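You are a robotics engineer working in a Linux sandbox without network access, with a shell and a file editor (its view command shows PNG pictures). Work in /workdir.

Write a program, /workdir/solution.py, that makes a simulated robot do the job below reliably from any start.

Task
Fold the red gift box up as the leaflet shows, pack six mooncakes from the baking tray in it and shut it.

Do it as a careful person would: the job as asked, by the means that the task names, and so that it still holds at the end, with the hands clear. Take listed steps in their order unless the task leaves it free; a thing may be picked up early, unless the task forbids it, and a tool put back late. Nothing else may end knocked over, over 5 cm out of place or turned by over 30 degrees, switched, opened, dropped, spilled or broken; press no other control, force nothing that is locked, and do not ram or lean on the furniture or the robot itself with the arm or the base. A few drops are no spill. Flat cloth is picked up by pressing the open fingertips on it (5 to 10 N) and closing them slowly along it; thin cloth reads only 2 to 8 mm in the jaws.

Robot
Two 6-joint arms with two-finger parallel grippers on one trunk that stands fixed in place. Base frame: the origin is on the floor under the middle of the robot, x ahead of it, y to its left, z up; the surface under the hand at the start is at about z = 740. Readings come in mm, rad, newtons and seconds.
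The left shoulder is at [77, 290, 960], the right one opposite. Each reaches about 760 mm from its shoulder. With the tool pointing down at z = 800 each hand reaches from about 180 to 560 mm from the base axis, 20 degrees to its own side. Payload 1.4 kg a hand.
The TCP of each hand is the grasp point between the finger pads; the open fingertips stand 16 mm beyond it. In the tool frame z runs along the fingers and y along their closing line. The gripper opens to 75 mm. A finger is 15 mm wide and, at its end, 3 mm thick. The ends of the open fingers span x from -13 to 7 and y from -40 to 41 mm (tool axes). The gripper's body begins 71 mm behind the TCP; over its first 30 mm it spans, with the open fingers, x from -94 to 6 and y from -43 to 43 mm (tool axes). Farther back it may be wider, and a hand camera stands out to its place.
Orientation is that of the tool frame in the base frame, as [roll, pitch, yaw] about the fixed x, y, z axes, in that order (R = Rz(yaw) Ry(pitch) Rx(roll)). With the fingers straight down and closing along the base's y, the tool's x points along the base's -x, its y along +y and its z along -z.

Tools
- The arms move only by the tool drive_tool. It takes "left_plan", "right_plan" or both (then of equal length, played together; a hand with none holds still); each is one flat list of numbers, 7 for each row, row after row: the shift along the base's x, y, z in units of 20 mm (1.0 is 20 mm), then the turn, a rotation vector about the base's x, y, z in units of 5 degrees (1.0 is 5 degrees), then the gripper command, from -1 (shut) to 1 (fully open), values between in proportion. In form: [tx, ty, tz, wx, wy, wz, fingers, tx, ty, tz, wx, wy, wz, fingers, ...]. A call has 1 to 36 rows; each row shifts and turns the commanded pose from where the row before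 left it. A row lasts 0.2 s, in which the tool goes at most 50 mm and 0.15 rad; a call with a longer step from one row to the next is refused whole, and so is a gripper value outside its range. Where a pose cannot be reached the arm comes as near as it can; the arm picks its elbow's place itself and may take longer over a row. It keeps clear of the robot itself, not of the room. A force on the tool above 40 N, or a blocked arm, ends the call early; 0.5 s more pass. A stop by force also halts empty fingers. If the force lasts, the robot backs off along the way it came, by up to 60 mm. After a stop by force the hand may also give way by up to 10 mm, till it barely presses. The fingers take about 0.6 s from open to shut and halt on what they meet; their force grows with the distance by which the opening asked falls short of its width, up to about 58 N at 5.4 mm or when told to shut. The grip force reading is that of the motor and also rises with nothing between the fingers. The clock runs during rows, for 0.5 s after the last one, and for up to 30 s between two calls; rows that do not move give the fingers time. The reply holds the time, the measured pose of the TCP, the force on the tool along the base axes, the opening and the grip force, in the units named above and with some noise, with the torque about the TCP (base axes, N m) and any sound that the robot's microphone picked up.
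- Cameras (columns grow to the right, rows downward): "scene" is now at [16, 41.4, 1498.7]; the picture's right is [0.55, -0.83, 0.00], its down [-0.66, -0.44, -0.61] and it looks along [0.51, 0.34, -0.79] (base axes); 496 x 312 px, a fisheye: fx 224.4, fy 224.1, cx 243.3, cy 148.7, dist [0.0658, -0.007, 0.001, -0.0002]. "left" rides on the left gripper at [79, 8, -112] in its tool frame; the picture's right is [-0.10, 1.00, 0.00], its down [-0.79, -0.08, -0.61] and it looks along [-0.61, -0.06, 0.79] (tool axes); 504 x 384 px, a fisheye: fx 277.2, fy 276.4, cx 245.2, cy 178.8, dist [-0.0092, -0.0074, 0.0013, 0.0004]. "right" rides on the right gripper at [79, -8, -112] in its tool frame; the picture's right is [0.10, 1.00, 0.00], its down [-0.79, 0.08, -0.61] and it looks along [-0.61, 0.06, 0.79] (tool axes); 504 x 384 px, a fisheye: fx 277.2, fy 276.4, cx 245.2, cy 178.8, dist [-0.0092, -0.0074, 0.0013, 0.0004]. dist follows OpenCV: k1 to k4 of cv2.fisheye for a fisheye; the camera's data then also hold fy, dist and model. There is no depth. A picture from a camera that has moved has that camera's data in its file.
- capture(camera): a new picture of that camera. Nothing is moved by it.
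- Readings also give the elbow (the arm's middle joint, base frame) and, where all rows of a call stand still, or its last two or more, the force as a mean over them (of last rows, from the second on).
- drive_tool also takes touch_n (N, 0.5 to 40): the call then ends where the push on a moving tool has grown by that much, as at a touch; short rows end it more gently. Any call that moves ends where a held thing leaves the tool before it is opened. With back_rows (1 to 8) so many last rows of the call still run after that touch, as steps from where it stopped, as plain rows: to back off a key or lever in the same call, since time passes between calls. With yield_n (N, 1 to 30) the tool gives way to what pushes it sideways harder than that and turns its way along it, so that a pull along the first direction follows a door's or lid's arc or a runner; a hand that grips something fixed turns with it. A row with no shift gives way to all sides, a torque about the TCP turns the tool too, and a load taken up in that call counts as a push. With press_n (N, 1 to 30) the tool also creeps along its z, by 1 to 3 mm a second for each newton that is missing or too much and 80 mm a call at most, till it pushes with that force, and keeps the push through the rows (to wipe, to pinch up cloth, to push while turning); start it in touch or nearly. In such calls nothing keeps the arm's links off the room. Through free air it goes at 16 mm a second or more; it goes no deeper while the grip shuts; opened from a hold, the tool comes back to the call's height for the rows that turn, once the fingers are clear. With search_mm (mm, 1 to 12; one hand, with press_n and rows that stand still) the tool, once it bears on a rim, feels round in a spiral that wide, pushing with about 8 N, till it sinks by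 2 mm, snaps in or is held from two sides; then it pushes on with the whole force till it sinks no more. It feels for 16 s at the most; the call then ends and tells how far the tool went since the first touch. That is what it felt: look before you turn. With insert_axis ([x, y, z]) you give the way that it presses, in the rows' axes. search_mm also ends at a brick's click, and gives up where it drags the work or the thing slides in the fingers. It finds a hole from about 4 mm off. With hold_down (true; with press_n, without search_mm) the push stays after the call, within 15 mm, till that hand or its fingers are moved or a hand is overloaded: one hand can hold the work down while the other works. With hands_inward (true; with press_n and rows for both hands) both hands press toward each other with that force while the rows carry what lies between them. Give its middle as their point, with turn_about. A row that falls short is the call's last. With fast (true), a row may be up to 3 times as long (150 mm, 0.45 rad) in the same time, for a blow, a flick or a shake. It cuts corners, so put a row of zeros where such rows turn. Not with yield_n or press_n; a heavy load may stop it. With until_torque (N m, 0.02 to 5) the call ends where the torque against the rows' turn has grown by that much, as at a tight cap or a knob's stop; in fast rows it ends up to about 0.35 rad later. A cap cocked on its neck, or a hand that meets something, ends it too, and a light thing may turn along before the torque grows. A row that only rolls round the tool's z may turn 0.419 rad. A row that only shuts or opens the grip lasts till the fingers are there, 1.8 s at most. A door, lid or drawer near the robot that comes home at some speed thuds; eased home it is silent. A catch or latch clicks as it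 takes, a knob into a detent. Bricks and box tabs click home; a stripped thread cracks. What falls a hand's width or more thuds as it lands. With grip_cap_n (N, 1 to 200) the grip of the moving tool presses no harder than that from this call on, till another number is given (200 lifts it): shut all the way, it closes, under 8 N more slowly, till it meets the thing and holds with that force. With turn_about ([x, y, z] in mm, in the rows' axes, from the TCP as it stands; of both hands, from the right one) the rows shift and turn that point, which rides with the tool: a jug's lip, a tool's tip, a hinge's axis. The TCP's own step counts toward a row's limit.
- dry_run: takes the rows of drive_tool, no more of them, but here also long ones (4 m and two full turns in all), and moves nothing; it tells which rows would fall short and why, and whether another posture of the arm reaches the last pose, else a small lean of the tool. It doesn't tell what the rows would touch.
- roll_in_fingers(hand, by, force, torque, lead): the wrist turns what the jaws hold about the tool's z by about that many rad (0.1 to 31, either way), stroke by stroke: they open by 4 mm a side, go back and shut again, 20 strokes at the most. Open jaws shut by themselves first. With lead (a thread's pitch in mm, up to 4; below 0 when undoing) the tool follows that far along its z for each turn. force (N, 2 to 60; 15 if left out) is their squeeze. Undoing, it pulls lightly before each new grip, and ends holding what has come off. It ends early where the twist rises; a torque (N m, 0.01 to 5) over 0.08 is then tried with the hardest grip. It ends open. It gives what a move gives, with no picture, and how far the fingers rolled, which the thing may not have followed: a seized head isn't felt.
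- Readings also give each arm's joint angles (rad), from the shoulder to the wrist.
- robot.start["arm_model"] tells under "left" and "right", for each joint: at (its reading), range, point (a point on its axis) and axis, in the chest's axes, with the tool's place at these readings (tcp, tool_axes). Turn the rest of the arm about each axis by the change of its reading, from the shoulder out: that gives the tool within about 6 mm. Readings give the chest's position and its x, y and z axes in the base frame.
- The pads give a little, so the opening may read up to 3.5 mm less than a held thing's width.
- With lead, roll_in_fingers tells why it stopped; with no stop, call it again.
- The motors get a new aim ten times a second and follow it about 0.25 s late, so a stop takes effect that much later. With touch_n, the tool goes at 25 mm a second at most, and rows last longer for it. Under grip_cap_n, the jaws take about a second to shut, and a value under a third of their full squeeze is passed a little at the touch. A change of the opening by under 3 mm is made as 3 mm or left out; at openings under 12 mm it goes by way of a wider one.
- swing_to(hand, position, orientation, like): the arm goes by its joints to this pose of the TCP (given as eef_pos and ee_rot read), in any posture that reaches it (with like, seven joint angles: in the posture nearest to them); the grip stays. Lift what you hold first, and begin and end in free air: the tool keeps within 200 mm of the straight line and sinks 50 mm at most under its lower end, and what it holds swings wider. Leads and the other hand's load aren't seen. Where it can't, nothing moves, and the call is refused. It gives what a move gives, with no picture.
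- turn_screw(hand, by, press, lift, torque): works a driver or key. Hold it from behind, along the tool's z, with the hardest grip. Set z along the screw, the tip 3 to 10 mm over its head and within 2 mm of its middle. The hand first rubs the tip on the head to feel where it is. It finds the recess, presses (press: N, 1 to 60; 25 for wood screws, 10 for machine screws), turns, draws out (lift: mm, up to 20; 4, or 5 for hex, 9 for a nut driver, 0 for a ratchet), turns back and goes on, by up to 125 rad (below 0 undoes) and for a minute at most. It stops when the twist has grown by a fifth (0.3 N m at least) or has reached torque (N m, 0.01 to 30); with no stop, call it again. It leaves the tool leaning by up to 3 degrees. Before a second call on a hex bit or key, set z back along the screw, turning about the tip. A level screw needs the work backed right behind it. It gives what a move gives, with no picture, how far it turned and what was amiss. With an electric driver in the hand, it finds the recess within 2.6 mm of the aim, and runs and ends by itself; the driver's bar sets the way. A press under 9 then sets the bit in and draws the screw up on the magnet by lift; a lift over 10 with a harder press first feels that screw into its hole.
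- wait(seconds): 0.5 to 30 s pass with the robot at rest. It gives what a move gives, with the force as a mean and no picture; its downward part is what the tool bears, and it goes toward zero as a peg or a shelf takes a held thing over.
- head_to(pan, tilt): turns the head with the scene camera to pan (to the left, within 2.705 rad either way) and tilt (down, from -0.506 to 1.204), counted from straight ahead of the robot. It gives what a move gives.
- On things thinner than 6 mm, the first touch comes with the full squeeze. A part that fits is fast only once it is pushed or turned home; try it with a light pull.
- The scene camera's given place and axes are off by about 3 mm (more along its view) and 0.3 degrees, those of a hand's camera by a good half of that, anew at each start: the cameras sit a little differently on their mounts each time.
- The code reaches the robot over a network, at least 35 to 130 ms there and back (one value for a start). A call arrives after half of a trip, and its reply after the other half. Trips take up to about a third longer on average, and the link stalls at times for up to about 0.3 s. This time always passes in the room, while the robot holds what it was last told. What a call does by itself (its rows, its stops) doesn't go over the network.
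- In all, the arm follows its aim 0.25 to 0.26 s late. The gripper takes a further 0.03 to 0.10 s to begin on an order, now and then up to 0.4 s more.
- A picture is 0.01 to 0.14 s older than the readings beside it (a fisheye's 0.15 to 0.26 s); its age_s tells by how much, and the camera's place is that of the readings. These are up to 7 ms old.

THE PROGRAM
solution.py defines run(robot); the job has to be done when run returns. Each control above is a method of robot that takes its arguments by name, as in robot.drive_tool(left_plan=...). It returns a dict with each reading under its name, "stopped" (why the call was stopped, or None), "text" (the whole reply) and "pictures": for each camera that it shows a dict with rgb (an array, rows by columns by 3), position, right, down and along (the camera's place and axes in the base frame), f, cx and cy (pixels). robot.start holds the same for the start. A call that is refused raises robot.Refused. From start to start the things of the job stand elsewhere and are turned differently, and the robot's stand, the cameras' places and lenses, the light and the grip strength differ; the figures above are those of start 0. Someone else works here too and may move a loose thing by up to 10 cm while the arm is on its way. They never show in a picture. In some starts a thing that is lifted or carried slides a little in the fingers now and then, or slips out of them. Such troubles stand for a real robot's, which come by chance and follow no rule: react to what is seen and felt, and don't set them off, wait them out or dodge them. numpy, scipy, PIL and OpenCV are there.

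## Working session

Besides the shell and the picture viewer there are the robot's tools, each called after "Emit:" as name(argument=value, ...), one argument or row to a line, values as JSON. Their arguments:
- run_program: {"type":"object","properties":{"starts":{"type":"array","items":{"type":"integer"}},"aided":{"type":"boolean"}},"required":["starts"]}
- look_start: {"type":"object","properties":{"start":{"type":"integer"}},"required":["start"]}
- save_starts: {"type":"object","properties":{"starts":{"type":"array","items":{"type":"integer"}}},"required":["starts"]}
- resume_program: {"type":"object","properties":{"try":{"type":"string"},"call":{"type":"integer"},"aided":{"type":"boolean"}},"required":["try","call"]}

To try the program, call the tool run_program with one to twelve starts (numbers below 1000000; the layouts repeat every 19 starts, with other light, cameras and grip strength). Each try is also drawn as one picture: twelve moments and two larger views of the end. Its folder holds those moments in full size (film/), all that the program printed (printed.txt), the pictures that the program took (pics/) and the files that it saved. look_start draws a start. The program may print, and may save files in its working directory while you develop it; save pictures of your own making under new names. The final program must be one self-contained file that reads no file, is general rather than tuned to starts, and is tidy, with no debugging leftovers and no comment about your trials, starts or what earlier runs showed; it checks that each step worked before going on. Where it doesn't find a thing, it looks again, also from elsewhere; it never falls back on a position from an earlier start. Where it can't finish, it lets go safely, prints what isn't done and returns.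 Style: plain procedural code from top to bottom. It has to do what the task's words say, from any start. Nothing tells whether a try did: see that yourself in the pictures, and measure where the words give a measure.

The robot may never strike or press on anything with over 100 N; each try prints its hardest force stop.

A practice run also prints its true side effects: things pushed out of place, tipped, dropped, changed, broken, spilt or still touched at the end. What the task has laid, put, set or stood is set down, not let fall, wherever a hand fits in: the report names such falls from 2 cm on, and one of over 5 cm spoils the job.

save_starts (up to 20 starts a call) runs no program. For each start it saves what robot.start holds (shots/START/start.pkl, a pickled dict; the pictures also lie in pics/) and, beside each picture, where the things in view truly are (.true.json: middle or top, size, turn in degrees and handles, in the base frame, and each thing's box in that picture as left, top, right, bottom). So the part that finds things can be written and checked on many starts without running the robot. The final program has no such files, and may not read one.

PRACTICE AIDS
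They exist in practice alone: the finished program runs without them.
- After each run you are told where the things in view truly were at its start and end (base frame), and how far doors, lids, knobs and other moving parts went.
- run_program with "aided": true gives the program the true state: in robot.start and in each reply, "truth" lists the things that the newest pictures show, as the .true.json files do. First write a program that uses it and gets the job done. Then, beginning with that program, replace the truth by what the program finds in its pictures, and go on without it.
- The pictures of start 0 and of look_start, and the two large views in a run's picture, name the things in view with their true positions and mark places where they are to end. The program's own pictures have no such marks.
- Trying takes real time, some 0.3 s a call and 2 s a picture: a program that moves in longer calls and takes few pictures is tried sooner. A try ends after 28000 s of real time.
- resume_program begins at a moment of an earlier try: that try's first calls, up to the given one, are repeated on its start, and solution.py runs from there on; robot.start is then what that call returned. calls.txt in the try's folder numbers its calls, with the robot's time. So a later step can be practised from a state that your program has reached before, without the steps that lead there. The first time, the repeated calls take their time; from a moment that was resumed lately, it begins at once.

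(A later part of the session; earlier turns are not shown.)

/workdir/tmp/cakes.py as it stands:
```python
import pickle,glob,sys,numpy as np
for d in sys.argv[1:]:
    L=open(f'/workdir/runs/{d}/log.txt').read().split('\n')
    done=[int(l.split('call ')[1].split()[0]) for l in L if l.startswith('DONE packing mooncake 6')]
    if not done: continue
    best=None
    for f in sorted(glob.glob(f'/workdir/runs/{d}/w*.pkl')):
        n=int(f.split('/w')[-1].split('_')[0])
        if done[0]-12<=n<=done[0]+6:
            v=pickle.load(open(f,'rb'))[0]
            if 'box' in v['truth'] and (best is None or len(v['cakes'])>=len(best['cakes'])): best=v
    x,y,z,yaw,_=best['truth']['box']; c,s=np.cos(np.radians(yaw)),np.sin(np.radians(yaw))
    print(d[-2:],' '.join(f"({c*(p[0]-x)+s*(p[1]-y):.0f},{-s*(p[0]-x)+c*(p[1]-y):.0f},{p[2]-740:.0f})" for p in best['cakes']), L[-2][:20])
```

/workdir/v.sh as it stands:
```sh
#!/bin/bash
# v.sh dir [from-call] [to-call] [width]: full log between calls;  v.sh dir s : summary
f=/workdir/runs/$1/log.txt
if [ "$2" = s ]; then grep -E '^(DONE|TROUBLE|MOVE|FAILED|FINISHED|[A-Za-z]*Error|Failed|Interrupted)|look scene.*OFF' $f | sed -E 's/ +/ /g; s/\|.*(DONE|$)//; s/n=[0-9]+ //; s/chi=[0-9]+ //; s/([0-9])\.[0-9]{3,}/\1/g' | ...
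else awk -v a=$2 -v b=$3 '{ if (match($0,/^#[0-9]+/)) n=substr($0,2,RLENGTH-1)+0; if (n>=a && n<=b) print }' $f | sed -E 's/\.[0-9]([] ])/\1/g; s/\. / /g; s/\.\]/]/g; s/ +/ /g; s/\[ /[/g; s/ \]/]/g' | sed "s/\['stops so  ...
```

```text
truly, at the start (base frame, mm): red gift box middle [357.0, 171.0, 741.0], turned -82.0 degrees; mooncake middle [305.0, -79.0, 756.0], turned 96.0 degrees; red gift box inside top [359.0, 171.0, 743.0], turned -82.0 degrees; mooncake middle [394.0, -149.0, 756.0], turned 147.0 degrees; mooncake middle [464.0, -61.0, 756.0], turned 164.0 degrees; mooncake middle [473.0, -140.0, 756.0], turned -179.0 degrees; mooncake middle [385.0, -70.0, 756.0], turned 130.0 degrees; mooncake middle [314.0, -158.0, 756.0], turned 113.0 degrees; baking tray middle [389.0, -109.0, 746.0], turned -84.0 degrees; red gift box right front ear middle [274.0, 31.0, 741.0], turned to -0.0 degrees (shut 90.0, open 0.0); red gift box front wall middle [257.0, 156.0, 741.0], turned to -0.0 degrees (shut 90.0, open 0.0); red gift box wall top middle [229.0, 152.0, 741.0], turned to -0.0 degrees (shut 90.0, open 0.0); red gift box inner wall middle [202.0, 148.0, 741.0], turned to -0.0 degrees (shut 90.0, open 0.0); red gift box right side middle [375.0, 46.0, 741.0], turned to 0.0 degrees (shut 90.0, open 0.0); red gift box right back ear middle [475.0, 61.0, 741.0], turned to 0.0 degrees (shut 90.0, open 0.0); red gift box left front ear middle [237.0, 281.0, 741.0], turned to -0.0 degrees (shut 90.0, open 0.0)
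truly, at the end (base frame, mm): red gift box inside top [370.0, 107.0, 743.0], turned -43.0 degrees; red gift box left side middle [294.0, 175.0, 766.0], turned to 89.8 degrees (shut 90.0, open 0.0); red gift box left lid wing middle [303.0, 173.0, 769.0], turned to 101.3 degrees (shut 90.0, open 0.0); baking tray middle [390.0, -117.0, 746.0], turned -84.0 degrees; red gift box back wall middle [421.0, 163.0, 766.0], turned to 87.6 degrees (shut 90.0, open 0.0); red gift box lid middle [373.0, 111.0, 787.0], turned to 95.0 degrees (shut 90.0, open 0.0); yellow t-shirt middle [616.0, -312.0, 752.0], its own corners (two of the hem, then the upper outer ends) [[491.0, -241.0, 742.0], [504.0, -238.0, 752.0], [592.0, -322.0, 756.0], [597.0, -338.0, 745.0]], the middle of its top edge [518.0, -383.0, 749.0], 25% lying open; red gift box wall top middle [318.0, 52.0, 791.0], turned to 80.3 degrees (shut 90.0, open 0.0); red gift box lid flap middle [324.0, 58.0, 764.0], turned to 84.7 degrees (shut 90.0, open 0.0); red gift box inner wall middle [321.0, 55.0, 768.0], turned to 98.7 degrees (shut 90.0, open 0.0); red gift box front wall middle [316.0, 50.0, 766.0], turned to 89.5 degrees (shut 90.0, open 0.0); red gift box right side middle [443.0, 37.0, 766.0], turned to 89.7 degrees (shut 90.0, open 0.0); red gift box right lid wing middle [442.0, 44.0, 768.0], turned to 92.4 degrees (shut 90.0, open 0.0)
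truly, parts that move: red gift box right front ear turns from 90 (shut) to 0 (open) degrees: -0 at the start, -27.9 to 150.8 on the way, 89.6 at the end; red gift box front wall turns from 90 (shut) to 0 (open) degrees: -0 at the start, -0 to 90.6 on the way, 89.5 at the end; red gift box wall top turns from 90 (shut) to 0 (open) degrees: -0 at the start, -0 to 98.4 on the way, 80.3 at the end; red gift box inner wall turns from 90 (shut) to 0 (open) degrees: -0 at the start, -0 to 110.4 on the way, 98.7 at the end; red gift box right side turns from 90 (shut) to 0 (open) degrees: 0 at the start, 0 to 146.4 on the way, 89.7 at the end; red gift box right back ear turns from 90 (shut) to 0 (open) degrees: 0 at the start, -27.9 to 156.9 on the way, 89.4 at the end; red gift box left front ear turns from 90 (shut) to 0 (open) degrees: -0 at the start, -54.9 to 148.4 on the way, 89.6 at the end; red gift box left side turns from 90 (shut) to 0 (open) degrees: 0 at the start, 0 to 153.5 on the way, 89.8 at the end
Broken off while folding the right back ear in: a stroke was cut short.
Broken off while folding the right back ear in: a stroke was cut short.
Broken off while folding the right back ear in: a stroke was cut short.
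Broken off while shutting the lid: a stroke was cut short.
Broken off while shutting the lid: a stroke was cut short.
Broken off while shutting the lid: a stroke was cut short.
Broken off while shutting the lid: a stroke was cut short.

start 99: the program ran to its end; ended at 1516 s after 670 calls; force stops 0; side effects: none; picture: runs/115_start99/film.png
truly, at the start (base frame, mm): red gift box middle [414.0, 167.0, 741.0], turned -107.0 degrees; mooncake middle [509.0, -164.0, 756.0], turned 176.0 degrees; red gift box inside top [416.0, 166.0, 743.0], turned -107.0 degrees; mooncake middle [508.0, -84.0, 756.0], turned 159.0 degrees; mooncake middle [429.0, -165.0, 756.0], turned 142.0 degrees; mooncake middle [428.0, -85.0, 756.0], turned 125.0 degrees; mooncake middle [349.0, -167.0, 756.0], turned 108.0 degrees; mooncake middle [348.0, -87.0, 756.0], turned 91.0 degrees; red gift box right front ear middle [279.0, 77.0, 741.0], turned to -0.0 degrees (shut 90.0, open 0.0); red gift box right side middle [377.0, 46.0, 741.0], turned to 0.0 degrees (shut 90.0, open 0.0); red gift box front wall middle [317.0, 197.0, 741.0], turned to -0.0 degrees (shut 90.0, open 0.0); red gift box wall top middle [291.0, 205.0, 741.0], turned to -0.0 degrees (shut 90.0, open 0.0); red gift box inner wall middle [264.0, 213.0, 741.0], turned to -0.0 degrees (shut 90.0, open 0.0); baking tray middle [429.0, -125.0, 746.0], turned -89.0 degrees; red gift box right back ear middle [473.0, 17.0, 741.0], turned to 0.0 degrees (shut 90.0, open 0.0); red gift box back wall middle [511.0, 137.0, 741.0], turned to -0.0 degrees (shut 90.0, open 0.0)
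truly, at the end (base frame, mm): red gift box inside top [353.0, 125.0, 743.0], turned -47.0 degrees; red gift box left side middle [283.0, 198.0, 766.0], turned to 90.9 degrees (shut 90.0, open 0.0); red gift box left lid wing middle [291.0, 194.0, 769.0], turned to 101.4 degrees (shut 90.0, open 0.0); baking tray middle [429.0, -126.0, 746.0], turned -89.0 degrees; red gift box back wall middle [408.0, 176.0, 766.0], turned to 89.6 degrees (shut 90.0, open 0.0); red gift box lid middle [356.0, 127.0, 787.0], turned to 93.1 degrees (shut 90.0, open 0.0); yellow t-shirt middle [616.0, -311.0, 752.0], its own corners (two of the hem, then the upper outer ends) [[491.0, -240.0, 742.0], [504.0, -237.0, 752.0], [592.0, -322.0, 756.0], [597.0, -338.0, 745.0]], the middle of its top edge [518.0, -383.0, 749.0], 25% lying open; red gift box wall top middle [299.0, 74.0, 791.0], turned to 80.3 degrees (shut 90.0, open 0.0); red gift box inner wall middle [301.0, 76.0, 768.0], turned to 98.7 degrees (shut 90.0, open 0.0); red gift box lid flap middle [304.0, 79.0, 764.0], turned to 87.1 degrees (shut 90.0, open 0.0); red gift box front wall middle [296.0, 71.0, 766.0], turned to 89.5 degrees (shut 90.0, open 0.0); red gift box right lid wing middle [419.0, 57.0, 769.0], turned to 98.9 degrees (shut 90.0, open 0.0); red gift box right side middle [422.0, 50.0, 766.0], turned to 89.5 degrees (shut 90.0, open 0.0)
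truly, parts that move: red gift box right front ear turns from 90 (shut) to 0 (open) degrees: -0 at the start, -34 to 139.7 on the way, 89.6 at the end; red gift box right side turns from 90 (shut) to 0 (open) degrees: 0 at the start, 0 to 148 on the way, 89.5 at the end; red gift box front wall turns from 90 (shut) to 0 (open) degrees: -0 at the start, -0 to 90.7 on the way, 89.5 at the end; red gift box wall top turns from 90 (shut) to 0 (open) degrees: -0 at the start, -0 to 98.3 on the way, 80.3 at the end; red gift box inner wall turns from 90 (shut) to 0 (open) degrees: -0 at the start, -0 to 109.2 on the way, 98.7 at the end; red gift box right back ear turns from 90 (shut) to 0 (open) degrees: 0 at the start, -33.9 to 149.6 on the way, 89.6 at the end; red gift box back wall turns from 90 (shut) to 0 (open) degrees: -0 at the start, -1.4 to 90.5 on the way, 89.6 at the end; red gift box left front ear turns from 90 (shut) to 0 (open) degrees: -0 at the start, -42.5 to 150.6 on the way, 89.6 at the end
Broken off while folding the right front ear in: a panel has moved.
Broken off while packing mooncake 1: a stroke was cut short.
Broken off while packing mooncake 3: a stroke was cut short.

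start 100: the program ran to its end; ended at 1462 s after 674 calls; force stops 1, the hardest at 40 N; side effects: none; picture: runs/115_start100/film.png
truly, at the start (base frame, mm): red gift box middle [460.0, 163.0, 741.0], turned -63.0 degrees; mooncake middle [364.0, -188.0, 756.0], turned 105.0 degrees; red gift box inside top [461.0, 164.0, 743.0], turned -63.0 degrees; mooncake middle [366.0, -109.0, 756.0], turned 88.0 degrees; mooncake middle [526.0, -113.0, 756.0], turned 156.0 degrees; mooncake middle [446.0, -111.0, 756.0], turned 122.0 degrees; mooncake middle [444.0, -191.0, 756.0], turned 139.0 degrees; mooncake middle [524.0, -193.0, 756.0], turned 173.0 degrees; red gift box inner wall middle [320.0, 93.0, 741.0], turned to -0.0 degrees (shut 90.0, open 0.0); red gift box wall top middle [344.0, 106.0, 741.0], turned to -0.0 degrees (shut 90.0, open 0.0); red gift box front wall middle [369.0, 118.0, 741.0], turned to -0.0 degrees (shut 90.0, open 0.0); red gift box right front ear middle [425.0, 5.0, 741.0], turned to -0.0 degrees (shut 90.0, open 0.0); red gift box left front ear middle [312.0, 230.0, 741.0], turned to -0.0 degrees (shut 90.0, open 0.0); red gift box right side middle [516.0, 51.0, 741.0], turned to 0.0 degrees (shut 90.0, open 0.0); baking tray middle [445.0, -151.0, 746.0], turned -92.0 degrees; red gift box left side middle [403.0, 276.0, 741.0], turned to 0.0 degrees (shut 90.0, open 0.0)
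truly, at the end (base frame, mm): red gift box inside top [364.0, 129.0, 743.0], turned -46.0 degrees; red gift box left side middle [293.0, 201.0, 766.0], turned to 90.3 degrees (shut 90.0, open 0.0); baking tray middle [445.0, -151.0, 746.0], turned -92.0 degrees; red gift box back wall middle [419.0, 181.0, 766.0], turned to 89.4 degrees (shut 90.0, open 0.0); red gift box lid middle [367.0, 132.0, 787.0], turned to 93.2 degrees (shut 90.0, open 0.0); red gift box wall top middle [310.0, 77.0, 791.0], turned to 80.9 degrees (shut 90.0, open 0.0); red gift box inner wall middle [313.0, 80.0, 768.0], turned to 98.2 degrees (shut 90.0, open 0.0); red gift box lid flap middle [316.0, 82.0, 764.0], turned to 86.9 degrees (shut 90.0, open 0.0); red gift box front wall middle [308.0, 75.0, 766.0], turned to 89.5 degrees (shut 90.0, open 0.0); yellow t-shirt middle [666.0, -362.0, 752.0], its own corners (two of the hem, then the upper outer ends) [[541.0, -291.0, 742.0], [554.0, -288.0, 752.0], [642.0, -372.0, 756.0], [647.0, -388.0, 745.0]], the middle of its top edge [568.0, -433.0, 749.0], 25% lying open
truly, parts that move: red gift box inner wall turns from 90 (shut) to 0 (open) degrees: -0 at the start, -0 to 110.7 on the way, 98.2 at the end; red gift box wall top turns from 90 (shut) to 0 (open) degrees: -0 at the start, -0 to 98.4 on the way, 80.9 at the end; red gift box front wall turns from 90 (shut) to 0 (open) degrees: -0 at the start, -0 to 90.8 on the way, 89.5 at the end; red gift box right front ear turns from 90 (shut) to 0 (open) degrees: -0 at the start, -26.3 to 146.1 on the way, 89.6 at the end; red gift box left front ear turns from 90 (shut) to 0 (open) degrees: -0 at the start, -60.4 to 149.9 on the way, 89.6 at the end; red gift box right side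 turns from 90 (shut) to 0 (open) degrees: 0 at the start, 0 to 145.6 on the way, 89.5 at the end; red gift box left side turns from 90 (shut) to 0 (open) degrees: 0 at the start, 0 to 155.2 on the way, 90.3 at the end; red gift box left back ear turns from 90 (shut) to 0 (open) degrees: 0 at the start, -60.4 to 155.5 on the way, 90 at the end
Broken off while rolling the front wall over the ears: a stroke was cut short.

start 101: the program ran to its end; ended at 1485 s after 649 calls; force stops 0; side effects: none; picture: runs/115_start101/film.png
truly, at the start (base frame, mm): red gift box middle [407.0, 161.0, 741.0], turned -97.0 degrees; mooncake middle [508.0, -80.0, 756.0], turned 159.0 degrees; red gift box inside top [409.0, 161.0, 743.0], turned -97.0 degrees; mooncake middle [509.0, -160.0, 756.0], turned 176.0 degrees; mooncake middle [428.0, -81.0, 756.0], turned 125.0 degrees; mooncake middle [349.0, -163.0, 756.0], turned 108.0 degrees; mooncake middle [429.0, -161.0, 756.0], turned 142.0 degrees; mooncake middle [348.0, -83.0, 756.0], turned 91.0 degrees; red gift box right front ear middle [291.0, 48.0, 741.0], turned to -0.0 degrees (shut 90.0, open 0.0); red gift box front wall middle [307.0, 173.0, 741.0], turned to -0.0 degrees (shut 90.0, open 0.0); red gift box wall top middle [279.0, 176.0, 741.0], turned to -0.0 degrees (shut 90.0, open 0.0); red gift box right side middle [393.0, 36.0, 741.0], turned to 0.0 degrees (shut 90.0, open 0.0); red gift box inner wall middle [252.0, 179.0, 741.0], turned to -0.0 degrees (shut 90.0, open 0.0); red gift box right back ear middle [493.0, 24.0, 741.0], turned to 0.0 degrees (shut 90.0, open 0.0); red gift box back wall middle [508.0, 149.0, 741.0], turned to -0.0 degrees (shut 90.0, open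 0.0); red gift box left front ear middle [320.0, 298.0, 741.0], turned to -0.0 degrees (shut 90.0, open 0.0)
truly, at the end (base frame, mm): red gift box inside top [354.0, 127.0, 743.0], turned -48.0 degrees; red gift box left lid wing middle [293.0, 197.0, 772.0], turned to 101.7 degrees (shut 90.0, open 0.0); red gift box left side middle [284.0, 201.0, 766.0], turned to 89.8 degrees (shut 90.0, open 0.0); baking tray middle [428.0, -122.0, 746.0], turned -89.0 degrees; red gift box back wall middle [410.0, 178.0, 766.0], turned to 87.5 degrees (shut 90.0, open 0.0); red gift box lid middle [358.0, 130.0, 790.0], turned to 92.6 degrees (shut 90.0, open 0.0); red gift box wall top middle [298.0, 76.0, 791.0], turned to 81.7 degrees (shut 90.0, open 0.0); yellow t-shirt middle [616.0, -312.0, 752.0], its own corners (two of the hem, then the upper outer ends) [[491.0, -241.0, 742.0], [504.0, -238.0, 752.0], [592.0, -322.0, 756.0], [597.0, -338.0, 745.0]], the middle of its top edge [518.0, -383.0, 749.0], 25% lying open; red gift box lid flap middle [305.0, 82.0, 770.0], turned to 87.0 degrees (shut 90.0, open 0.0); red gift box inner wall middle [301.0, 79.0, 767.0], turned to 97.4 degrees (shut 90.0, open 0.0); red gift box front wall middle [296.0, 74.0, 766.0], turned to 89.5 degrees (shut 90.0, open 0.0); red gift box right lid wing middle [419.0, 59.0, 772.0], turned to 100.2 degrees (shut 90.0, open 0.0)
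truly, parts that move: red gift box right front ear turns from 90 (shut) to 0 (open) degrees: -0 at the start, -27.9 to 148.5 on the way, 89.6 at the end; red gift box front wall turns from 90 (shut) to 0 (open) degrees: -0 at the start, -0 to 90.7 on the way, 89.5 at the end; red gift box wall top turns from 90 (shut) to 0 (open) degrees: -0 at the start, -0 to 98 on the way, 81.7 at the end; red gift box right side turns from 90 (shut) to 0 (open) degrees: 0 at the start, 0 to 146.6 on the way, 89.5 at the end; red gift box inner wall turns from 90 (shut) to 0 (open) degrees: -0 at the start, -0 to 111 on the way, 97.4 at the end; red gift box right back ear turns from 90 (shut) to 0 (open) degrees: 0 at the start, -12.8 to 146.6 on the way, 89.6 at the end; red gift box back wall turns from 90 (shut) to 0 (open) degrees: -0 at the start, -1.3 to 90.5 on the way, 87.5 at the end; red gift box left front ear turns from 90 (shut) to 0 (open) degrees: -0 at the start, -50.8 to 148.2 on the way, 89.6 at the end
Broken off while packing mooncake 4: a stroke was cut short.

start 102: the program ran to its end; ended at 1701 s after 757 calls; force stops 0; side effects: none; picture: runs/115_start102/film.png
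truly, at the start (base frame, mm): red gift box middle [279.0, 132.0, 741.0], turned -36.0 degrees; mooncake middle [444.0, -21.0, 756.0], turned 172.0 degrees; red gift box inside top [280.0, 133.0, 743.0], turned -36.0 degrees; mooncake middle [391.0, -81.0, 756.0], turned 138.0 degrees; mooncake middle [497.0, 38.0, 756.0], turned -154.0 degrees; mooncake middle [451.0, -134.0, 756.0], turned 155.0 degrees; mooncake middle [557.0, -15.0, 756.0], turned -137.0 degrees; mooncake middle [504.0, -74.0, 756.0], turned -171.0 degrees; red gift box back wall middle [338.0, 214.0, 741.0], turned to -0.0 degrees (shut 90.0, open 0.0); red gift box right side middle [382.0, 58.0, 741.0], turned to 0.0 degrees (shut 90.0, open 0.0); red gift box left side middle [176.0, 205.0, 741.0], turned to 0.0 degrees (shut 90.0, open 0.0); red gift box front wall middle [220.0, 49.0, 741.0], turned to -0.0 degrees (shut 90.0, open 0.0); red gift box right back ear middle [440.0, 140.0, 741.0], turned to 0.0 degrees (shut 90.0, open 0.0); red gift box left back ear middle [235.0, 287.0, 741.0], turned to 0.0 degrees (shut 90.0, open 0.0); red gift box lid middle [394.0, 292.0, 741.0], turned to 0.0 degrees (shut 90.0, open 0.0); red gift box wall top middle [204.0, 27.0, 741.0], turned to -0.0 degrees (shut 90.0, open 0.0)
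truly, at the end (base frame, mm): red gift box inside top [351.0, 123.0, 743.0], turned -48.0 degrees; gift box leaflet middle [238.0, 639.0, 873.0], turned -49.0 degrees; red gift box left side middle [282.0, 197.0, 766.0], turned to 90.6 degrees (shut 90.0, open 0.0); red gift box back wall middle [407.0, 173.0, 766.0], turned to 87.6 degrees (shut 90.0, open 0.0); red gift box lid middle [355.0, 126.0, 787.0], turned to 95.0 degrees (shut 90.0, open 0.0); red gift box wall top middle [294.0, 73.0, 791.0], turned to 83.7 degrees (shut 90.0, open 0.0); red gift box lid flap middle [301.0, 78.0, 764.0], turned to 84.7 degrees (shut 90.0, open 0.0); red gift box inner wall middle [297.0, 75.0, 767.0], turned to 95.4 degrees (shut 90.0, open 0.0); red gift box front wall middle [292.0, 70.0, 766.0], turned to 89.4 degrees (shut 90.0, open 0.0); baking tray middle [475.0, -48.0, 746.0], turned -42.0 degrees; red gift box right lid wing middle [415.0, 55.0, 769.0], turned to 100.7 degrees (shut 90.0, open 0.0); red gift box right side middle [417.0, 46.0, 766.0], turned to 90.0 degrees (shut 90.0, open 0.0)
truly, parts that move: red gift box back wall turns from 90 (shut) to 0 (open) degrees: -0 at the start, -4.2 to 90.5 on the way, 87.6 at the end; red gift box right side turns from 90 (shut) to 0 (open) degrees: 0 at the start, 0 to 147.4 on the way, 90 at the end; red gift box left side turns from 90 (shut) to 0 (open) degrees: 0 at the start, 0 to 145.1 on the way, 90.6 at the end; red gift box front wall turns from 90 (shut) to 0 (open) degrees: -0 at the start, -0 to 90.7 on the way, 89.4 at the end; red gift box right back ear turns from 90 (shut) to 0 (open) degrees: 0 at the start, -15.1 to 150.6 on the way, 89.4 at the end; red gift box left back ear turns from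 90 (shut) to 0 (open) degrees: 0 at the start, -24.9 to 153.7 on the way, 89.5 at the end; red gift box lid turns from 90 (shut) to 0 (open) degrees: 0 at the start, -1.5 to 95 on the way, 95 at the end; red gift box wall top turns from 90 (shut) to 0 (open) degrees: -0 at the start, -0 to 98.5 on the way, 83.7 at the end
Broken off while folding the right back ear in: a stroke was cut short.
Broken off while folding the left wing: a stroke was cut short.
Broken off while folding the right wing: a stroke was cut short.

start 103: the program ran to its end; ended at 1714 s after 749 calls; force stops 1, the hardest at 40 N; side effects: none; picture: runs/115_start103/film.png
truly, at the start (base frame, mm): red gift box middle [344.0, 203.0, 741.0], turned -60.0 degrees; mooncake middle [429.0, -20.0, 756.0], turned 57.0 degrees; red gift box inside top [345.0, 204.0, 743.0], turned -60.0 degrees; mooncake middle [490.0, 32.0, 756.0], turned 40.0 degrees; mooncake middle [542.0, -29.0, 756.0], turned 74.0 degrees; mooncake middle [533.0, -142.0, 756.0], turned 125.0 degrees; mooncake middle [481.0, -81.0, 756.0], turned 91.0 degrees; mooncake middle [594.0, -90.0, 756.0], turned 108.0 degrees; red gift box front wall middle [256.0, 153.0, 741.0], turned to -0.0 degrees (shut 90.0, open 0.0); red gift box wall top middle [232.0, 139.0, 741.0], turned to -0.0 degrees (shut 90.0, open 0.0); red gift box inner wall middle [208.0, 126.0, 741.0], turned to -0.0 degrees (shut 90.0, open 0.0); red gift box left front ear middle [192.0, 262.0, 741.0], turned to -0.0 degrees (shut 90.0, open 0.0); red gift box left side middle [281.0, 313.0, 741.0], turned to 0.0 degrees (shut 90.0, open 0.0); red gift box right front ear middle [317.0, 43.0, 741.0], turned to -0.0 degrees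 (shut 90.0, open 0.0); red gift box right side middle [407.0, 94.0, 741.0], turned to 0.0 degrees (shut 90.0, open 0.0); red gift box back wall middle [432.0, 254.0, 741.0], turned to -0.0 degrees (shut 90.0, open 0.0)
truly, at the end (base frame, mm): red gift box inside top [315.0, 101.0, 743.0], turned -37.0 degrees; gift box leaflet middle [225.0, 648.0, 873.0], turned -42.0 degrees; red gift box left side middle [233.0, 161.0, 766.0], turned to 90.2 degrees (shut 90.0, open 0.0); red gift box back wall middle [360.0, 161.0, 766.0], turned to 89.6 degrees (shut 90.0, open 0.0); red gift box lid middle [317.0, 104.0, 787.0], turned to 93.1 degrees (shut 90.0, open 0.0); red gift box wall top middle [270.0, 41.0, 791.0], turned to 85.7 degrees (shut 90.0, open 0.0); baking tray middle [513.0, -58.0, 746.0], turned -138.0 degrees; red gift box front wall middle [268.0, 39.0, 766.0], turned to 89.4 degrees (shut 90.0, open 0.0); red gift box inner wall middle [272.0, 44.0, 767.0], turned to 93.5 degrees (shut 90.0, open 0.0); red gift box right side middle [395.0, 39.0, 766.0], turned to 89.5 degrees (shut 90.0, open 0.0); red gift box lid flap middle [274.0, 47.0, 764.0], turned to 87.0 degrees (shut 90.0, open 0.0); red gift box right lid wing middle [391.0, 46.0, 769.0], turned to 100.6 degrees (shut 90.0, open 0.0)
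truly, parts that move: red gift box front wall turns from 90 (shut) to 0 (open) degrees: -0 at the start, -0 to 90.8 on the way, 89.4 at the end; red gift box wall top turns from 90 (shut) to 0 (open) degrees: -0 at the start, -0 to 98.2 on the way, 85.7 at the end; red gift box inner wall turns from 90 (shut) to 0 (open) degrees: -0 at the start, -0 to 110.3 on the way, 93.5 at the end; red gift box left front ear turns from 90 (shut) to 0 (open) degrees: -0 at the start, -30.9 to 142.9 on the way, 89.6 at the end; red gift box left side turns from 90 (shut) to 0 (open) degrees: 0 at the start, 0 to 147.4 on the way, 90.2 at the end; red gift box right front ear turns from 90 (shut) to 0 (open) degrees: -0 at the start, -21.1 to 144 on the way, 89.6 at the end; red gift box right side turns from 90 (shut) to 0 (open) degrees: 0 at the start, 0 to 143.7 on the way, 89.5 at the end; red gift box back wall turns from 90 (shut) to 0 (open) degrees: -0 at the start, -5.2 to 90.5 on the way, 89.6 at the end
Broken off while folding the right back ear in: a stroke was cut short.
Broken off while folding the left wing: a stroke was cut short.
Broken off while packing mooncake 4: a stroke was cut short.

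start 104: the program ran to its end; ended at 1714 s after 736 calls; force stops 0; side effects: none; picture: runs/115_start104/film.png
truly, at the start (base frame, mm): red gift box middle [385.0, 110.0, 741.0], turned -25.0 degrees; mooncake middle [613.0, -220.0, 756.0], turned -133.0 degrees; red gift box inside top [386.0, 112.0, 743.0], turned -25.0 degrees; mooncake middle [668.0, -162.0, 756.0], turned -116.0 degrees; mooncake middle [555.0, -166.0, 756.0], turned -99.0 degrees; mooncake middle [497.0, -111.0, 756.0], turned -65.0 degrees; mooncake middle [552.0, -52.0, 756.0], turned -48.0 degrees; mooncake middle [610.0, -107.0, 756.0], turned -82.0 degrees; red gift box front wall middle [342.0, 19.0, 741.0], turned to -0.0 degrees (shut 90.0, open 0.0); red gift box left side middle [271.0, 164.0, 741.0], turned to 0.0 degrees (shut 90.0, open 0.0); red gift box wall top middle [330.0, -6.0, 741.0], turned to -0.0 degrees (shut 90.0, open 0.0); red gift box left front ear middle [227.0, 71.0, 741.0], turned to -0.0 degrees (shut 90.0, open 0.0); red gift box inner wall middle [318.0, -31.0, 741.0], turned to -0.0 degrees (shut 90.0, open 0.0); red gift box back wall middle [428.0, 202.0, 741.0], turned to -0.0 degrees (shut 90.0, open 0.0); red gift box left back ear middle [314.0, 255.0, 741.0], turned to 0.0 degrees (shut 90.0, open 0.0); red gift box right side middle [499.0, 57.0, 741.0], turned to 0.0 degrees (shut 90.0, open 0.0)
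truly, at the end (base frame, mm): red gift box inside top [356.0, 120.0, 743.0], turned -48.0 degrees; gift box leaflet middle [246.0, 591.0, 873.0], turned -46.0 degrees; red gift box left side middle [286.0, 194.0, 766.0], turned to 89.6 degrees (shut 90.0, open 0.0); red gift box back wall middle [411.0, 171.0, 766.0], turned to 89.3 degrees (shut 90.0, open 0.0); red gift box lid middle [358.0, 123.0, 787.0], turned to 93.3 degrees (shut 90.0, open 0.0); red gift box wall top middle [300.0, 69.0, 791.0], turned to 84.6 degrees (shut 90.0, open 0.0); red gift box lid flap middle [306.0, 75.0, 764.0], turned to 86.7 degrees (shut 90.0, open 0.0); red gift box inner wall middle [303.0, 72.0, 767.0], turned to 94.5 degrees (shut 90.0, open 0.0); red gift box front wall middle [298.0, 67.0, 766.0], turned to 89.4 degrees (shut 90.0, open 0.0); baking tray middle [583.0, -137.0, 746.0], turned 47.0 degrees; red gift box right lid wing middle [420.0, 52.0, 769.0], turned to 101.4 degrees (shut 90.0, open 0.0)
truly, parts that move: red gift box front wall turns from 90 (shut) to 0 (open) degrees: -0 at the start, -0 to 90.7 on the way, 89.4 at the end; red gift box left side turns from 90 (shut) to 0 (open) degrees: 0 at the start, 0 to 154.2 on the way, 89.6 at the end; red gift box wall top turns from 90 (shut) to 0 (open) degrees: -0 at the start, -0 to 98.4 on the way, 84.6 at the end; red gift box left front ear turns from 90 (shut) to 0 (open) degrees: -0 at the start, -56.9 to 147.3 on the way, 89.6 at the end; red gift box inner wall turns from 90 (shut) to 0 (open) degrees: -0 at the start, -0 to 109.5 on the way, 94.5 at the end; red gift box back wall turns from 90 (shut) to 0 (open) degrees: -0 at the start, -6.4 to 90.5 on the way, 89.3 at the end; red gift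 box left back ear turns from 90 (shut) to 0 (open) degrees: 0 at the start, -56.9 to 154.9 on the way, 89.6 at the end; red gift box right side turns from 90 (shut) to 0 (open) degrees: 0 at the start, 0 to 147.2 on the way, 89.5 at the end
Broken off while starting the right side: the arm cannot follow.
Broken off while folding the right back ear in: a stroke was cut short.
Broken off while folding the right back ear in: a stroke was cut short.
Broken off while folding the right back ear in: a stroke was cut short.

start 105: the program ran to its end; ended at 1515 s after 714 calls; force stops 0; side effects: none; picture: runs/115_start105/film.png
truly, at the start (base frame, mm): red gift box middle [348.0, 223.0, 741.0], turned -72.0 degrees; mooncake middle [584.0, 12.0, 756.0], turned -59.0 degrees; red gift box inside top [350.0, 223.0, 743.0], turned -72.0 degrees; mooncake middle [612.0, -165.0, 756.0], turned -144.0 degrees; mooncake middle [677.0, -118.0, 756.0], turned -127.0 degrees; mooncake middle [630.0, -53.0, 756.0], turned -93.0 degrees; mooncake middle [565.0, -100.0, 756.0], turned -110.0 degrees; mooncake middle [519.0, -35.0, 756.0], turned -76.0 degrees; red gift box right front ear middle [290.0, 71.0, 741.0], turned to -0.0 degrees (shut 90.0, open 0.0); red gift box front wall middle [252.0, 191.0, 741.0], turned to -0.0 degrees (shut 90.0, open 0.0); red gift box wall top middle [226.0, 182.0, 741.0], turned to -0.0 degrees (shut 90.0, open 0.0); red gift box right side middle [388.0, 103.0, 741.0], turned to 0.0 degrees (shut 90.0, open 0.0); red gift box inner wall middle [200.0, 174.0, 741.0], turned to -0.0 degrees (shut 90.0, open 0.0); red gift box right back ear middle [483.0, 134.0, 741.0], turned to 0.0 degrees (shut 90.0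, open 0.0); red gift box back wall middle [444.0, 254.0, 741.0], turned to -0.0 degrees (shut 90.0, open 0.0); red gift box left front ear middle [212.0, 310.0, 741.0], turned to -0.0 degrees (shut 90.0, open 0.0)
truly, at the end (base frame, mm): gift box leaflet middle [318.0, 655.0, 873.0], turned -56.0 degrees; red gift box left side middle [280.0, 198.0, 766.0], turned to 89.5 degrees (shut 90.0, open 0.0); red gift box back wall middle [406.0, 176.0, 766.0], turned to 87.4 degrees (shut 90.0, open 0.0); red gift box lid middle [354.0, 128.0, 791.0], turned to 92.4 degrees (shut 90.0, open 0.0); red gift box wall top middle [295.0, 73.0, 791.0], turned to 83.3 degrees (shut 90.0, open 0.0); red gift box lid flap middle [301.0, 79.0, 771.0], turned to 87.2 degrees (shut 90.0, open 0.0); red gift box inner wall middle [298.0, 76.0, 767.0], turned to 95.9 degrees (shut 90.0, open 0.0); red gift box front wall middle [293.0, 71.0, 766.0], turned to 89.5 degrees (shut 90.0, open 0.0); red gift box right lid wing middle [416.0, 57.0, 772.0], turned to 100.2 degrees (shut 90.0, open 0.0); red gift box right side middle [418.0, 49.0, 766.0], turned to 91.1 degrees (shut 90.0, open 0.0)
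truly, parts that move: red gift box right front ear turns from 90 (shut) to 0 (open) degrees: -0 at the start, -22.9 to 146.9 on the way, 89.6 at the end; red gift box front wall turns from 90 (shut) to 0 (open) degrees: -0 at the start, -0 to 90.7 on the way, 89.5 at the end; red gift box wall top turns from 90 (shut) to 0 (open) degrees: -0 at the start, -0 to 98.3 on the way, 83.3 at the end; red gift box right side turns from 90 (shut) to 0 (open) degrees: 0 at the start, 0 to 144.3 on the way, 91.1 at the end; red gift box inner wall turns from 90 (shut) to 0 (open) degrees: -0 at the start, -0 to 108.6 on the way, 95.9 at the end; red gift box right back ear turns from 90 (shut) to 0 (open) degrees: 0 at the start, -22.8 to 154.4 on the way, 89.6 at the end; red gift box back wall turns from 90 (shut) to 0 (open) degrees: -0 at the start, -7.2 to 90.5 on the way, 87.4 at the end; red gift box left front ear turns from 90 (shut) to 0 (open) degrees: -0 at the start, -33.6 to 147.2 on the way, 89.6 at the end
Broken off while folding the right back ear in: a stroke was cut short.

start 106: the program ran to its end; ended at 1695 s after 790 calls; force stops 2, the hardest at 48 N; side effects: none; picture: runs/115_start106/film.png
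truly, at the start (base frame, mm): red gift box middle [423.0, 166.0, 741.0], turned -74.0 degrees; mooncake middle [540.0, -126.0, 756.0], turned 161.0 degrees; red gift box inside top [424.0, 167.0, 743.0], turned -74.0 degrees; mooncake middle [460.0, -131.0, 756.0], turned 127.0 degrees; mooncake middle [380.0, -136.0, 756.0], turned 93.0 degrees; mooncake middle [385.0, -215.0, 756.0], turned 110.0 degrees; mooncake middle [545.0, -206.0, 756.0], turned 178.0 degrees; mooncake middle [465.0, -211.0, 756.0], turned 144.0 degrees; red gift box front wall middle [325.0, 139.0, 741.0], turned to -0.0 degrees (shut 90.0, open 0.0); red gift box wall top middle [298.0, 131.0, 741.0], turned to -0.0 degrees (shut 90.0, open 0.0); red gift box inner wall middle [272.0, 124.0, 741.0], turned to -0.0 degrees (shut 90.0, open 0.0); red gift box right front ear middle [358.0, 17.0, 741.0], turned to -0.0 degrees (shut 90.0, open 0.0); red gift box right side middle [457.0, 45.0, 741.0], turned to 0.0 degrees (shut 90.0, open 0.0); red gift box left front ear middle [290.0, 260.0, 741.0], turned to -0.0 degrees (shut 90.0, open 0.0); red gift box left side middle [389.0, 288.0, 741.0], turned to 0.0 degrees (shut 90.0, open 0.0); red gift box back wall middle [520.0, 194.0, 741.0], turned to -0.0 degrees (shut 90.0, open 0.0)
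truly, at the end (base frame, mm): red gift box inside top [360.0, 121.0, 743.0], turned -48.0 degrees; red gift box left side middle [291.0, 195.0, 766.0], turned to 90.3 degrees (shut 90.0, open 0.0); red gift box left lid wing middle [299.0, 191.0, 769.0], turned to 101.7 degrees (shut 90.0, open 0.0); baking tray middle [463.0, -171.0, 746.0], turned -87.0 degrees; red gift box back wall middle [416.0, 172.0, 766.0], turned to 89.3 degrees (shut 90.0, open 0.0); red gift box lid middle [363.0, 124.0, 787.0], turned to 93.4 degrees (shut 90.0, open 0.0); red gift box wall top middle [305.0, 70.0, 791.0], turned to 86.3 degrees (shut 90.0, open 0.0); red gift box lid flap middle [310.0, 75.0, 764.0], turned to 86.7 degrees (shut 90.0, open 0.0); red gift box inner wall middle [308.0, 73.0, 767.0], turned to 92.9 degrees (shut 90.0, open 0.0); red gift box front wall middle [302.0, 68.0, 766.0], turned to 89.4 degrees (shut 90.0, open 0.0); yellow t-shirt middle [666.0, -362.0, 752.0], its own corners (two of the hem, then the upper outer ends) [[541.0, -291.0, 742.0], [554.0, -288.0, 752.0], [642.0, -372.0, 756.0], [647.0, -388.0, 745.0]], the middle of its top edge [568.0, -433.0, 749.0], 25% lying open; red gift box right lid wing middle [426.0, 51.0, 768.0], turned to 93.6 degrees (shut 90.0, open 0.0); red gift box right side middle [428.0, 45.0, 766.0], turned to 89.5 degrees (shut 90.0, open 0.0)
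truly, parts that move: red gift box front wall turns from 90 (shut) to 0 (open) degrees: -0 at the start, -0 to 90.9 on the way, 89.4 at the end; red gift box wall top turns from 90 (shut) to 0 (open) degrees: -0 at the start, -0 to 98.2 on the way, 86.3 at the end; red gift box inner wall turns from 90 (shut) to 0 (open) degrees: -0 at the start, -5 to 109.2 on the way, 92.9 at the end; red gift box right front ear turns from 90 (shut) to 0 (open) degrees: -0 at the start, -34.4 to 150.6 on the way, 89.6 at the end; red gift box right side turns from 90 (shut) to 0 (open) degrees: 0 at the start, 0 to 148.1 on the way, 89.5 at the end; red gift box left front ear turns from 90 (shut) to 0 (open) degrees: -0 at the start, -11.7 to 152.9 on the way, 89.6 at the end; red gift box left side turns from 90 (shut) to 0 (open) degrees: 0 at the start, 0 to 140.1 on the way, 90.3 at the end; red gift box back wall turns from 90 (shut) to 0 (open) degrees: -0 at the start, -3.2 to 90.5 on the way, 89.3 at the end
Broken off while folding the right back ear in: a stroke was cut short.
Broken off while rolling the front wall over the ears: a panel has moved.
Broken off while rolling the front wall over the ears: a stroke was cut short.
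```

```bash
cd /workdir; python3 tmp/cakes.py $(for i in $(seq 95 106); do echo 115_start$i; done) | cut -c1-260; cat s.sh; cat f.sh; grep -H -i "force\b.*stop\|stopped\|blocked" runs/115_start*/log.txt | cut -c1-260 | head -30
```

```text
95 (-29,56,15) (33,56,15) (-27,-58,15) (33,-2,15) (37,-56,15) (-27,-1,15) FINISHED
96 (-29,55,15) (35,59,15) (-25,-55,15) (32,-55,15) (34,3,15) (-25,1,15) FINISHED
97 (-25,59,15) (31,56,15) (-26,-53,15) (34,-2,15) (35,-57,15) (-27,2,15) FINISHED
98 (-28,60,15) (35,56,15) (-26,-53,15) (33,-2,15) (34,-57,15) (-28,4,15) FINISHED
99 (-27,55,15) (37,60,15) (-26,-55,15) (33,2,15) (37,-55,15) (-27,0,15) FINISHED
00 (-24,58,15) (36,59,15) (-25,-56,15) (35,3,15) (35,-55,15) (-25,0,15) FINISHED
01 (-29,58,15) (33,58,15) (-25,-55,15) (32,2,15) (36,-55,15) (-27,-3,15) FINISHED
02 (-25,56,15) (37,56,15) (-26,-58,15) (33,-3,15) (35,-59,15) (-26,1,15) FINISHED
03 (34,-56,15) (-23,53,15) (34,57,15) (-27,-53,15) (36,-1,15) (-25,3,15) FINISHED
04 (-24,57,15) (35,57,15) (-27,-57,15) (32,-2,15) (37,-56,15) (-27,-4,15) FINISHED
05 (-29,58,15) (32,59,15) (-29,-59,15) (28,2,15) (35,-57,15) (-25,1,15) FINISHED
06 (-27,56,15) (34,56,15) (-28,-57,15) (33,-0,15) (36,-57,15) (-23,3,15) FINISHED
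#!/bin/bash
# s.sh dir [from-call] [to-call]: one line for each attempt
python3 - "$@" <<'PY'
import sys,re
d=sys.argv[1]; a=int(sys.argv[2]) if len(sys.argv)>2 else 0; b=int(sys.argv[3]) if len(sys.argv)>3 else 1e9
n=0; cur=None; out=[]; seen={}; start={}
def flush():
    if cur and a<=cur[1]<=b:
        ch=' '.join(f'{k}={v}' for k,v in seen.items() if abs(v-start.get(k,0))>=4)
        print(f'#{cur[1]}',cur[0],*cur[2],'|',ch,cur[3])
for l in open(f'/workdir/runs/{d}/log.txt'):
    m=re.match(r'#(\d+)',l)
    if m: n=int(m.group(1))
    if l.startswith('====='):
        flush(); start=dict(seen); cur=[''.join(w[0] for w in l.split()[1:] if w!='the'),n,[],'']
    elif cur:
        if l.startswith('TROUBLE'): cur[2].append(f'!{"".join(w[0] for w in l.split()[2:])}@{n}')
        elif l.startswith('MOVE'): cur[2].append('mv')
        elif l.startswith('UNSEEN'): cur[2].append('un')
        elif l.startswith('HEARD'): cur[2].append(l.split(None,2)[2].strip()[:14])
        elif ' look ' in l:
            for k,v in re.findall(r'(\w+)=(-?\d+)(?= |$)',l.split('|')[1]): seen[k]=int(v)
            m=re.search(r'OFF (.*?) \|',l); cur[3]=' '.join('~'+x for x in m.group(1).split() if abs(eval(x.split('=')[1].replace('/','-(')+')'))>8) if m else ''
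    if re.match(r'FINISHED|FAILED|\w*Error|Failed',l): flush(); cur=None; print(l.strip()[:100])
PY
#!/bin/bash
# f.sh dir from to [width] [keep-regex]
/workdir/v.sh $1 $2 $3 400 | grep -v '^ alt' | sed -E 's/box=\[[^]]*\]//; s/ t=[0-9]+//; s/ gap 0 [0-9]+//; s/ tip / /; s/ +/ /g' | python3 -c "
import sys,re
k='${5:-.}'
for l in sys.stdin:
    a,b,c=l.rstrip().partition('|')
    if l.startswith('wait'): a,b,c='wait','|',l[4:]
    print((a+b+' '.join(w for w in c.split() if re.match(k,w)))[:${4:-150}])"
runs/115_start100/log.txt:#311 t=665 r tip [-56.8 -30.3  10.8] e [ 9.7 -2.3 -1.2] [90, 84, 60, 90, 90, 90, 90] F [ 0.  -0.1  0.1] gap 27.1 3.6 stopped in row 3 (right hand): the held thing left the tool; the commanded pose is now the measured one | box=[406 16
runs/115_start100/log.txt:#313 t=668 r tip [-57.4 -29.6   9.5] e [ 9.1 -1.6 -4.5] [] F [-1.1 -0.4 -0. ] gap 27.1 3.9 stopped in row 2 (right hand): the held thing left the tool; the commanded pose is now the measured one | box=[405 169 744  35   1] ls=92 inner
runs/115_start100/log.txt:#314 t=669 l tip [ -8.6 100.2  17.5] e [ 2.2 -1.6 -0.5] [90] F [ 0.3 -1.2  0.2] gap 2.0 58.6 stopped in row 1 (right hand): the held thing left the tool; the commanded pose is now the measured one | box=[404 168 744  34   2] ls=92 inn
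runs/115_start100/log.txt:#314 t=669 r tip [-58.6 -29.7   9.8] e [ 7.9 -1.7 -4.2] [] F [ 1.5  0.5 -0.5] gap 27.1 3.1 stopped in row 1 (right hand): the held thing left the tool; the commanded pose is now the measured one | box=[404 168 744  34   2] ls=92 inner
runs/115_start100/log.txt:#324 t=688 r tip [-73.8 -26.8   6. ] e [-0.9 -0.2 -2. ] [] F [ 0.8 -0.4  2.4] gap 9.2 9.7 stopped in row 6 (right hand): the force on the tool passed its limit at 40 N (the readings are from after the stop); the commanded pose is now 
runs/115_start101/log.txt:#294 t=704 r tip [-61.5  -0.2  27.6] e [-6.1  1.2 -8.4] [] F [-0.3  0.6  0.2] gap 26.1 3.9 stopped in row 2 (right hand): the held thing left the tool; the commanded pose is now the measured one | box=[453 125 742   9   0] top=98 inne
runs/115_start103/log.txt:#355 t=852 r tip [-54.8 -24.4  32. ] e [-0.   1.2 -2.7] [] F [-3.7 -0.4  1.2] gap 26.2 5.3 stopped in row 2 (right hand): the held thing left the tool; the commanded pose is now the measured one | box=[434 211 742  36   0] ls=90 top=9
runs/115_start103/log.txt:#425 t=992 l tip [199.8  75.1  12. ] e [-4.7 12.  -1.8] [0, 165] F [0.7 1.2 3.3] gap 0.0 0.2 stopped in row 1 (left hand): the force on the tool passed its limit at 40 N (the readings are from after the stop); the commanded pose is no
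runs/115_start104/log.txt:#432 t=1067 r tip [-57.4 -28.7  29.1] e [-3.8 -0.5 -5.6] [] F [-0.2  1.4 -0.1] gap 27.0 5.4 stopped in row 3 (right hand): the held thing left the tool; the commanded pose is now the measured one | box=[457 122 742  10   0] ls=90 top=
runs/115_start104/log.txt:#435 t=1071 r tip [-58.4 -31.4   8.7] e [ 8.1 -3.4 -5.3] [] F [-0.8 -1.  -0.1] gap 27.0 5.4 stopped in row 2 (right hand): the held thing left the tool; the commanded pose is now the measured one | box=[457 122 742  10   0] ls=90 inne
runs/115_start105/log.txt:#359 t=787 r tip [-57.  -29.5  30.8] e [-0.8  0.1 -3.8] [] F [0.2 0.9 1. ] gap 26.6 6.2 stopped in row 3 (right hand): the held thing left the tool; the commanded pose is now the measured one | box=[443 168 742  17   0] ls=90 top=98 i
runs/115_start106/log.txt:#410 t=887 r tip [-88.2 -40.5   4.9] e [-21.7 -12.5  -7.1] [90, 84, 60, 90, 90, 90, 90] F [0.7 0.8 0.5] gap 38.2 3.9 stopped in row 1 (right hand): the force on the tool passed its limit at 48 N (the readings are from after the stop);
runs/115_start106/log.txt:#425 t=914 r tip [-117.5  -38.1    7.5] e [-44.5 -10.1 -46.5] [90, 84, 96, 90, 90, 90, 90] F [5.1 3.5 2.7] gap 5.0 5.8 stopped in row 7 (right hand): the force on the tool passed its limit at 40 N (the readings are from after the stop
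runs/115_start106/log.txt:#467 t=1007 r tip [-65.6  -3.8   4.7] e [ 0.9 -3.8 -7.3] [90, 84, 60, 90, 90, 90, 90] F [-1.1 -0.   0.3] gap 27.0 2.6 stopped in row 3 (right hand): the held thing left the tool; the commanded pose is now the measured one | box=[455 1
runs/115_start95/log.txt:#349 t=821 r tip [-56.7 -33.5  21.4] e [ 9.8 -5.5  9.4] [90, 84, 60, 90, 90, 90, 90] F [0.8 0.4 0.7] gap 26.9 2.9 stopped in row 1 (right hand): the held thing left the tool; the commanded pose is now the measured one | box=[446 128 74
runs/115_start96/log.txt:#302 t=687 r tip [-61.4  -0.9  22.2] e [ -2.4  -1.3 -12.5] [] F [0.9 0.5 0. ] gap 26.5 2.4 stopped in row 2 (right hand): the held thing left the tool; the commanded pose is now the measured one | box=[427 215 742  25   0] ls=90 inner=
runs/115_start96/log.txt:#305 t=691 r tip [-62.3  -2.5   6.5] e [ 4.2 -2.5 -7.5] [] F [-0.4 -0.1  0.5] gap 26.8 4.3 stopped in row 3 (right hand): the held thing left the tool; the commanded pose is now the measured one | box=[428 215 742  25   0] ls=90 inner=
runs/115_start97/log.txt:#375 t=901 r tip [-58.3 -25.   29.3] e [-1.3  1.5 -6.7] [] F [ 0.6 -0.   0.5] gap 26.9 5.7 stopped in row 2 (right hand): the held thing left the tool; the commanded pose is now the measured one | box=[411 190 742  33   0] ls=90 top=98
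runs/115_start97/log.txt:#631 t=1461 l tip [ -65.7 -158.5   72. ] e [-101.3  -99.7   -4.5] [] F [-0.7  4.9 -0.9] gap 27.6 0.0 stopped in row 6 (left hand): the held thing left the tool; the commanded pose is now the measured one | box=[353 123 741  43   0] ['s
runs/115_start98/log.txt:#734 t=1735 r tip [-26.2   3.8  88.9] e [ 1.4 -1.8  2.2] [90, 67, 113] F [ 2.6 -0.8  2.9] gap 56.2 2.9 stopped in row 8 (left hand): the force on the tool passed its limit at 40 N (the readings are from after the stop); the commanded p
runs/115_start99/log.txt:#328 t=760 r tip [-59.1 -34.   22.1] e [ 7.4 -6.  10.1] [90, 84, 60, 90, 90, 90, 90] F [0.7 0.4 0.1] gap 26.5 2.9 stopped in row 2 (right hand): the held thing left the tool; the commanded pose is now the measured one | box=[462 131 74
runs/115_start99/log.txt:#550 t=1282 r tip [-164.2 -171.1   62.7] e [-138.7 -114.7  -13.4] [] F [-3.1 -0.2  0.5] gap 35.0 0.0 stopped in row 7 (right hand): the held thing left the tool; the commanded pose is now the measured one | box=[359 130 741  43   0] rs
```

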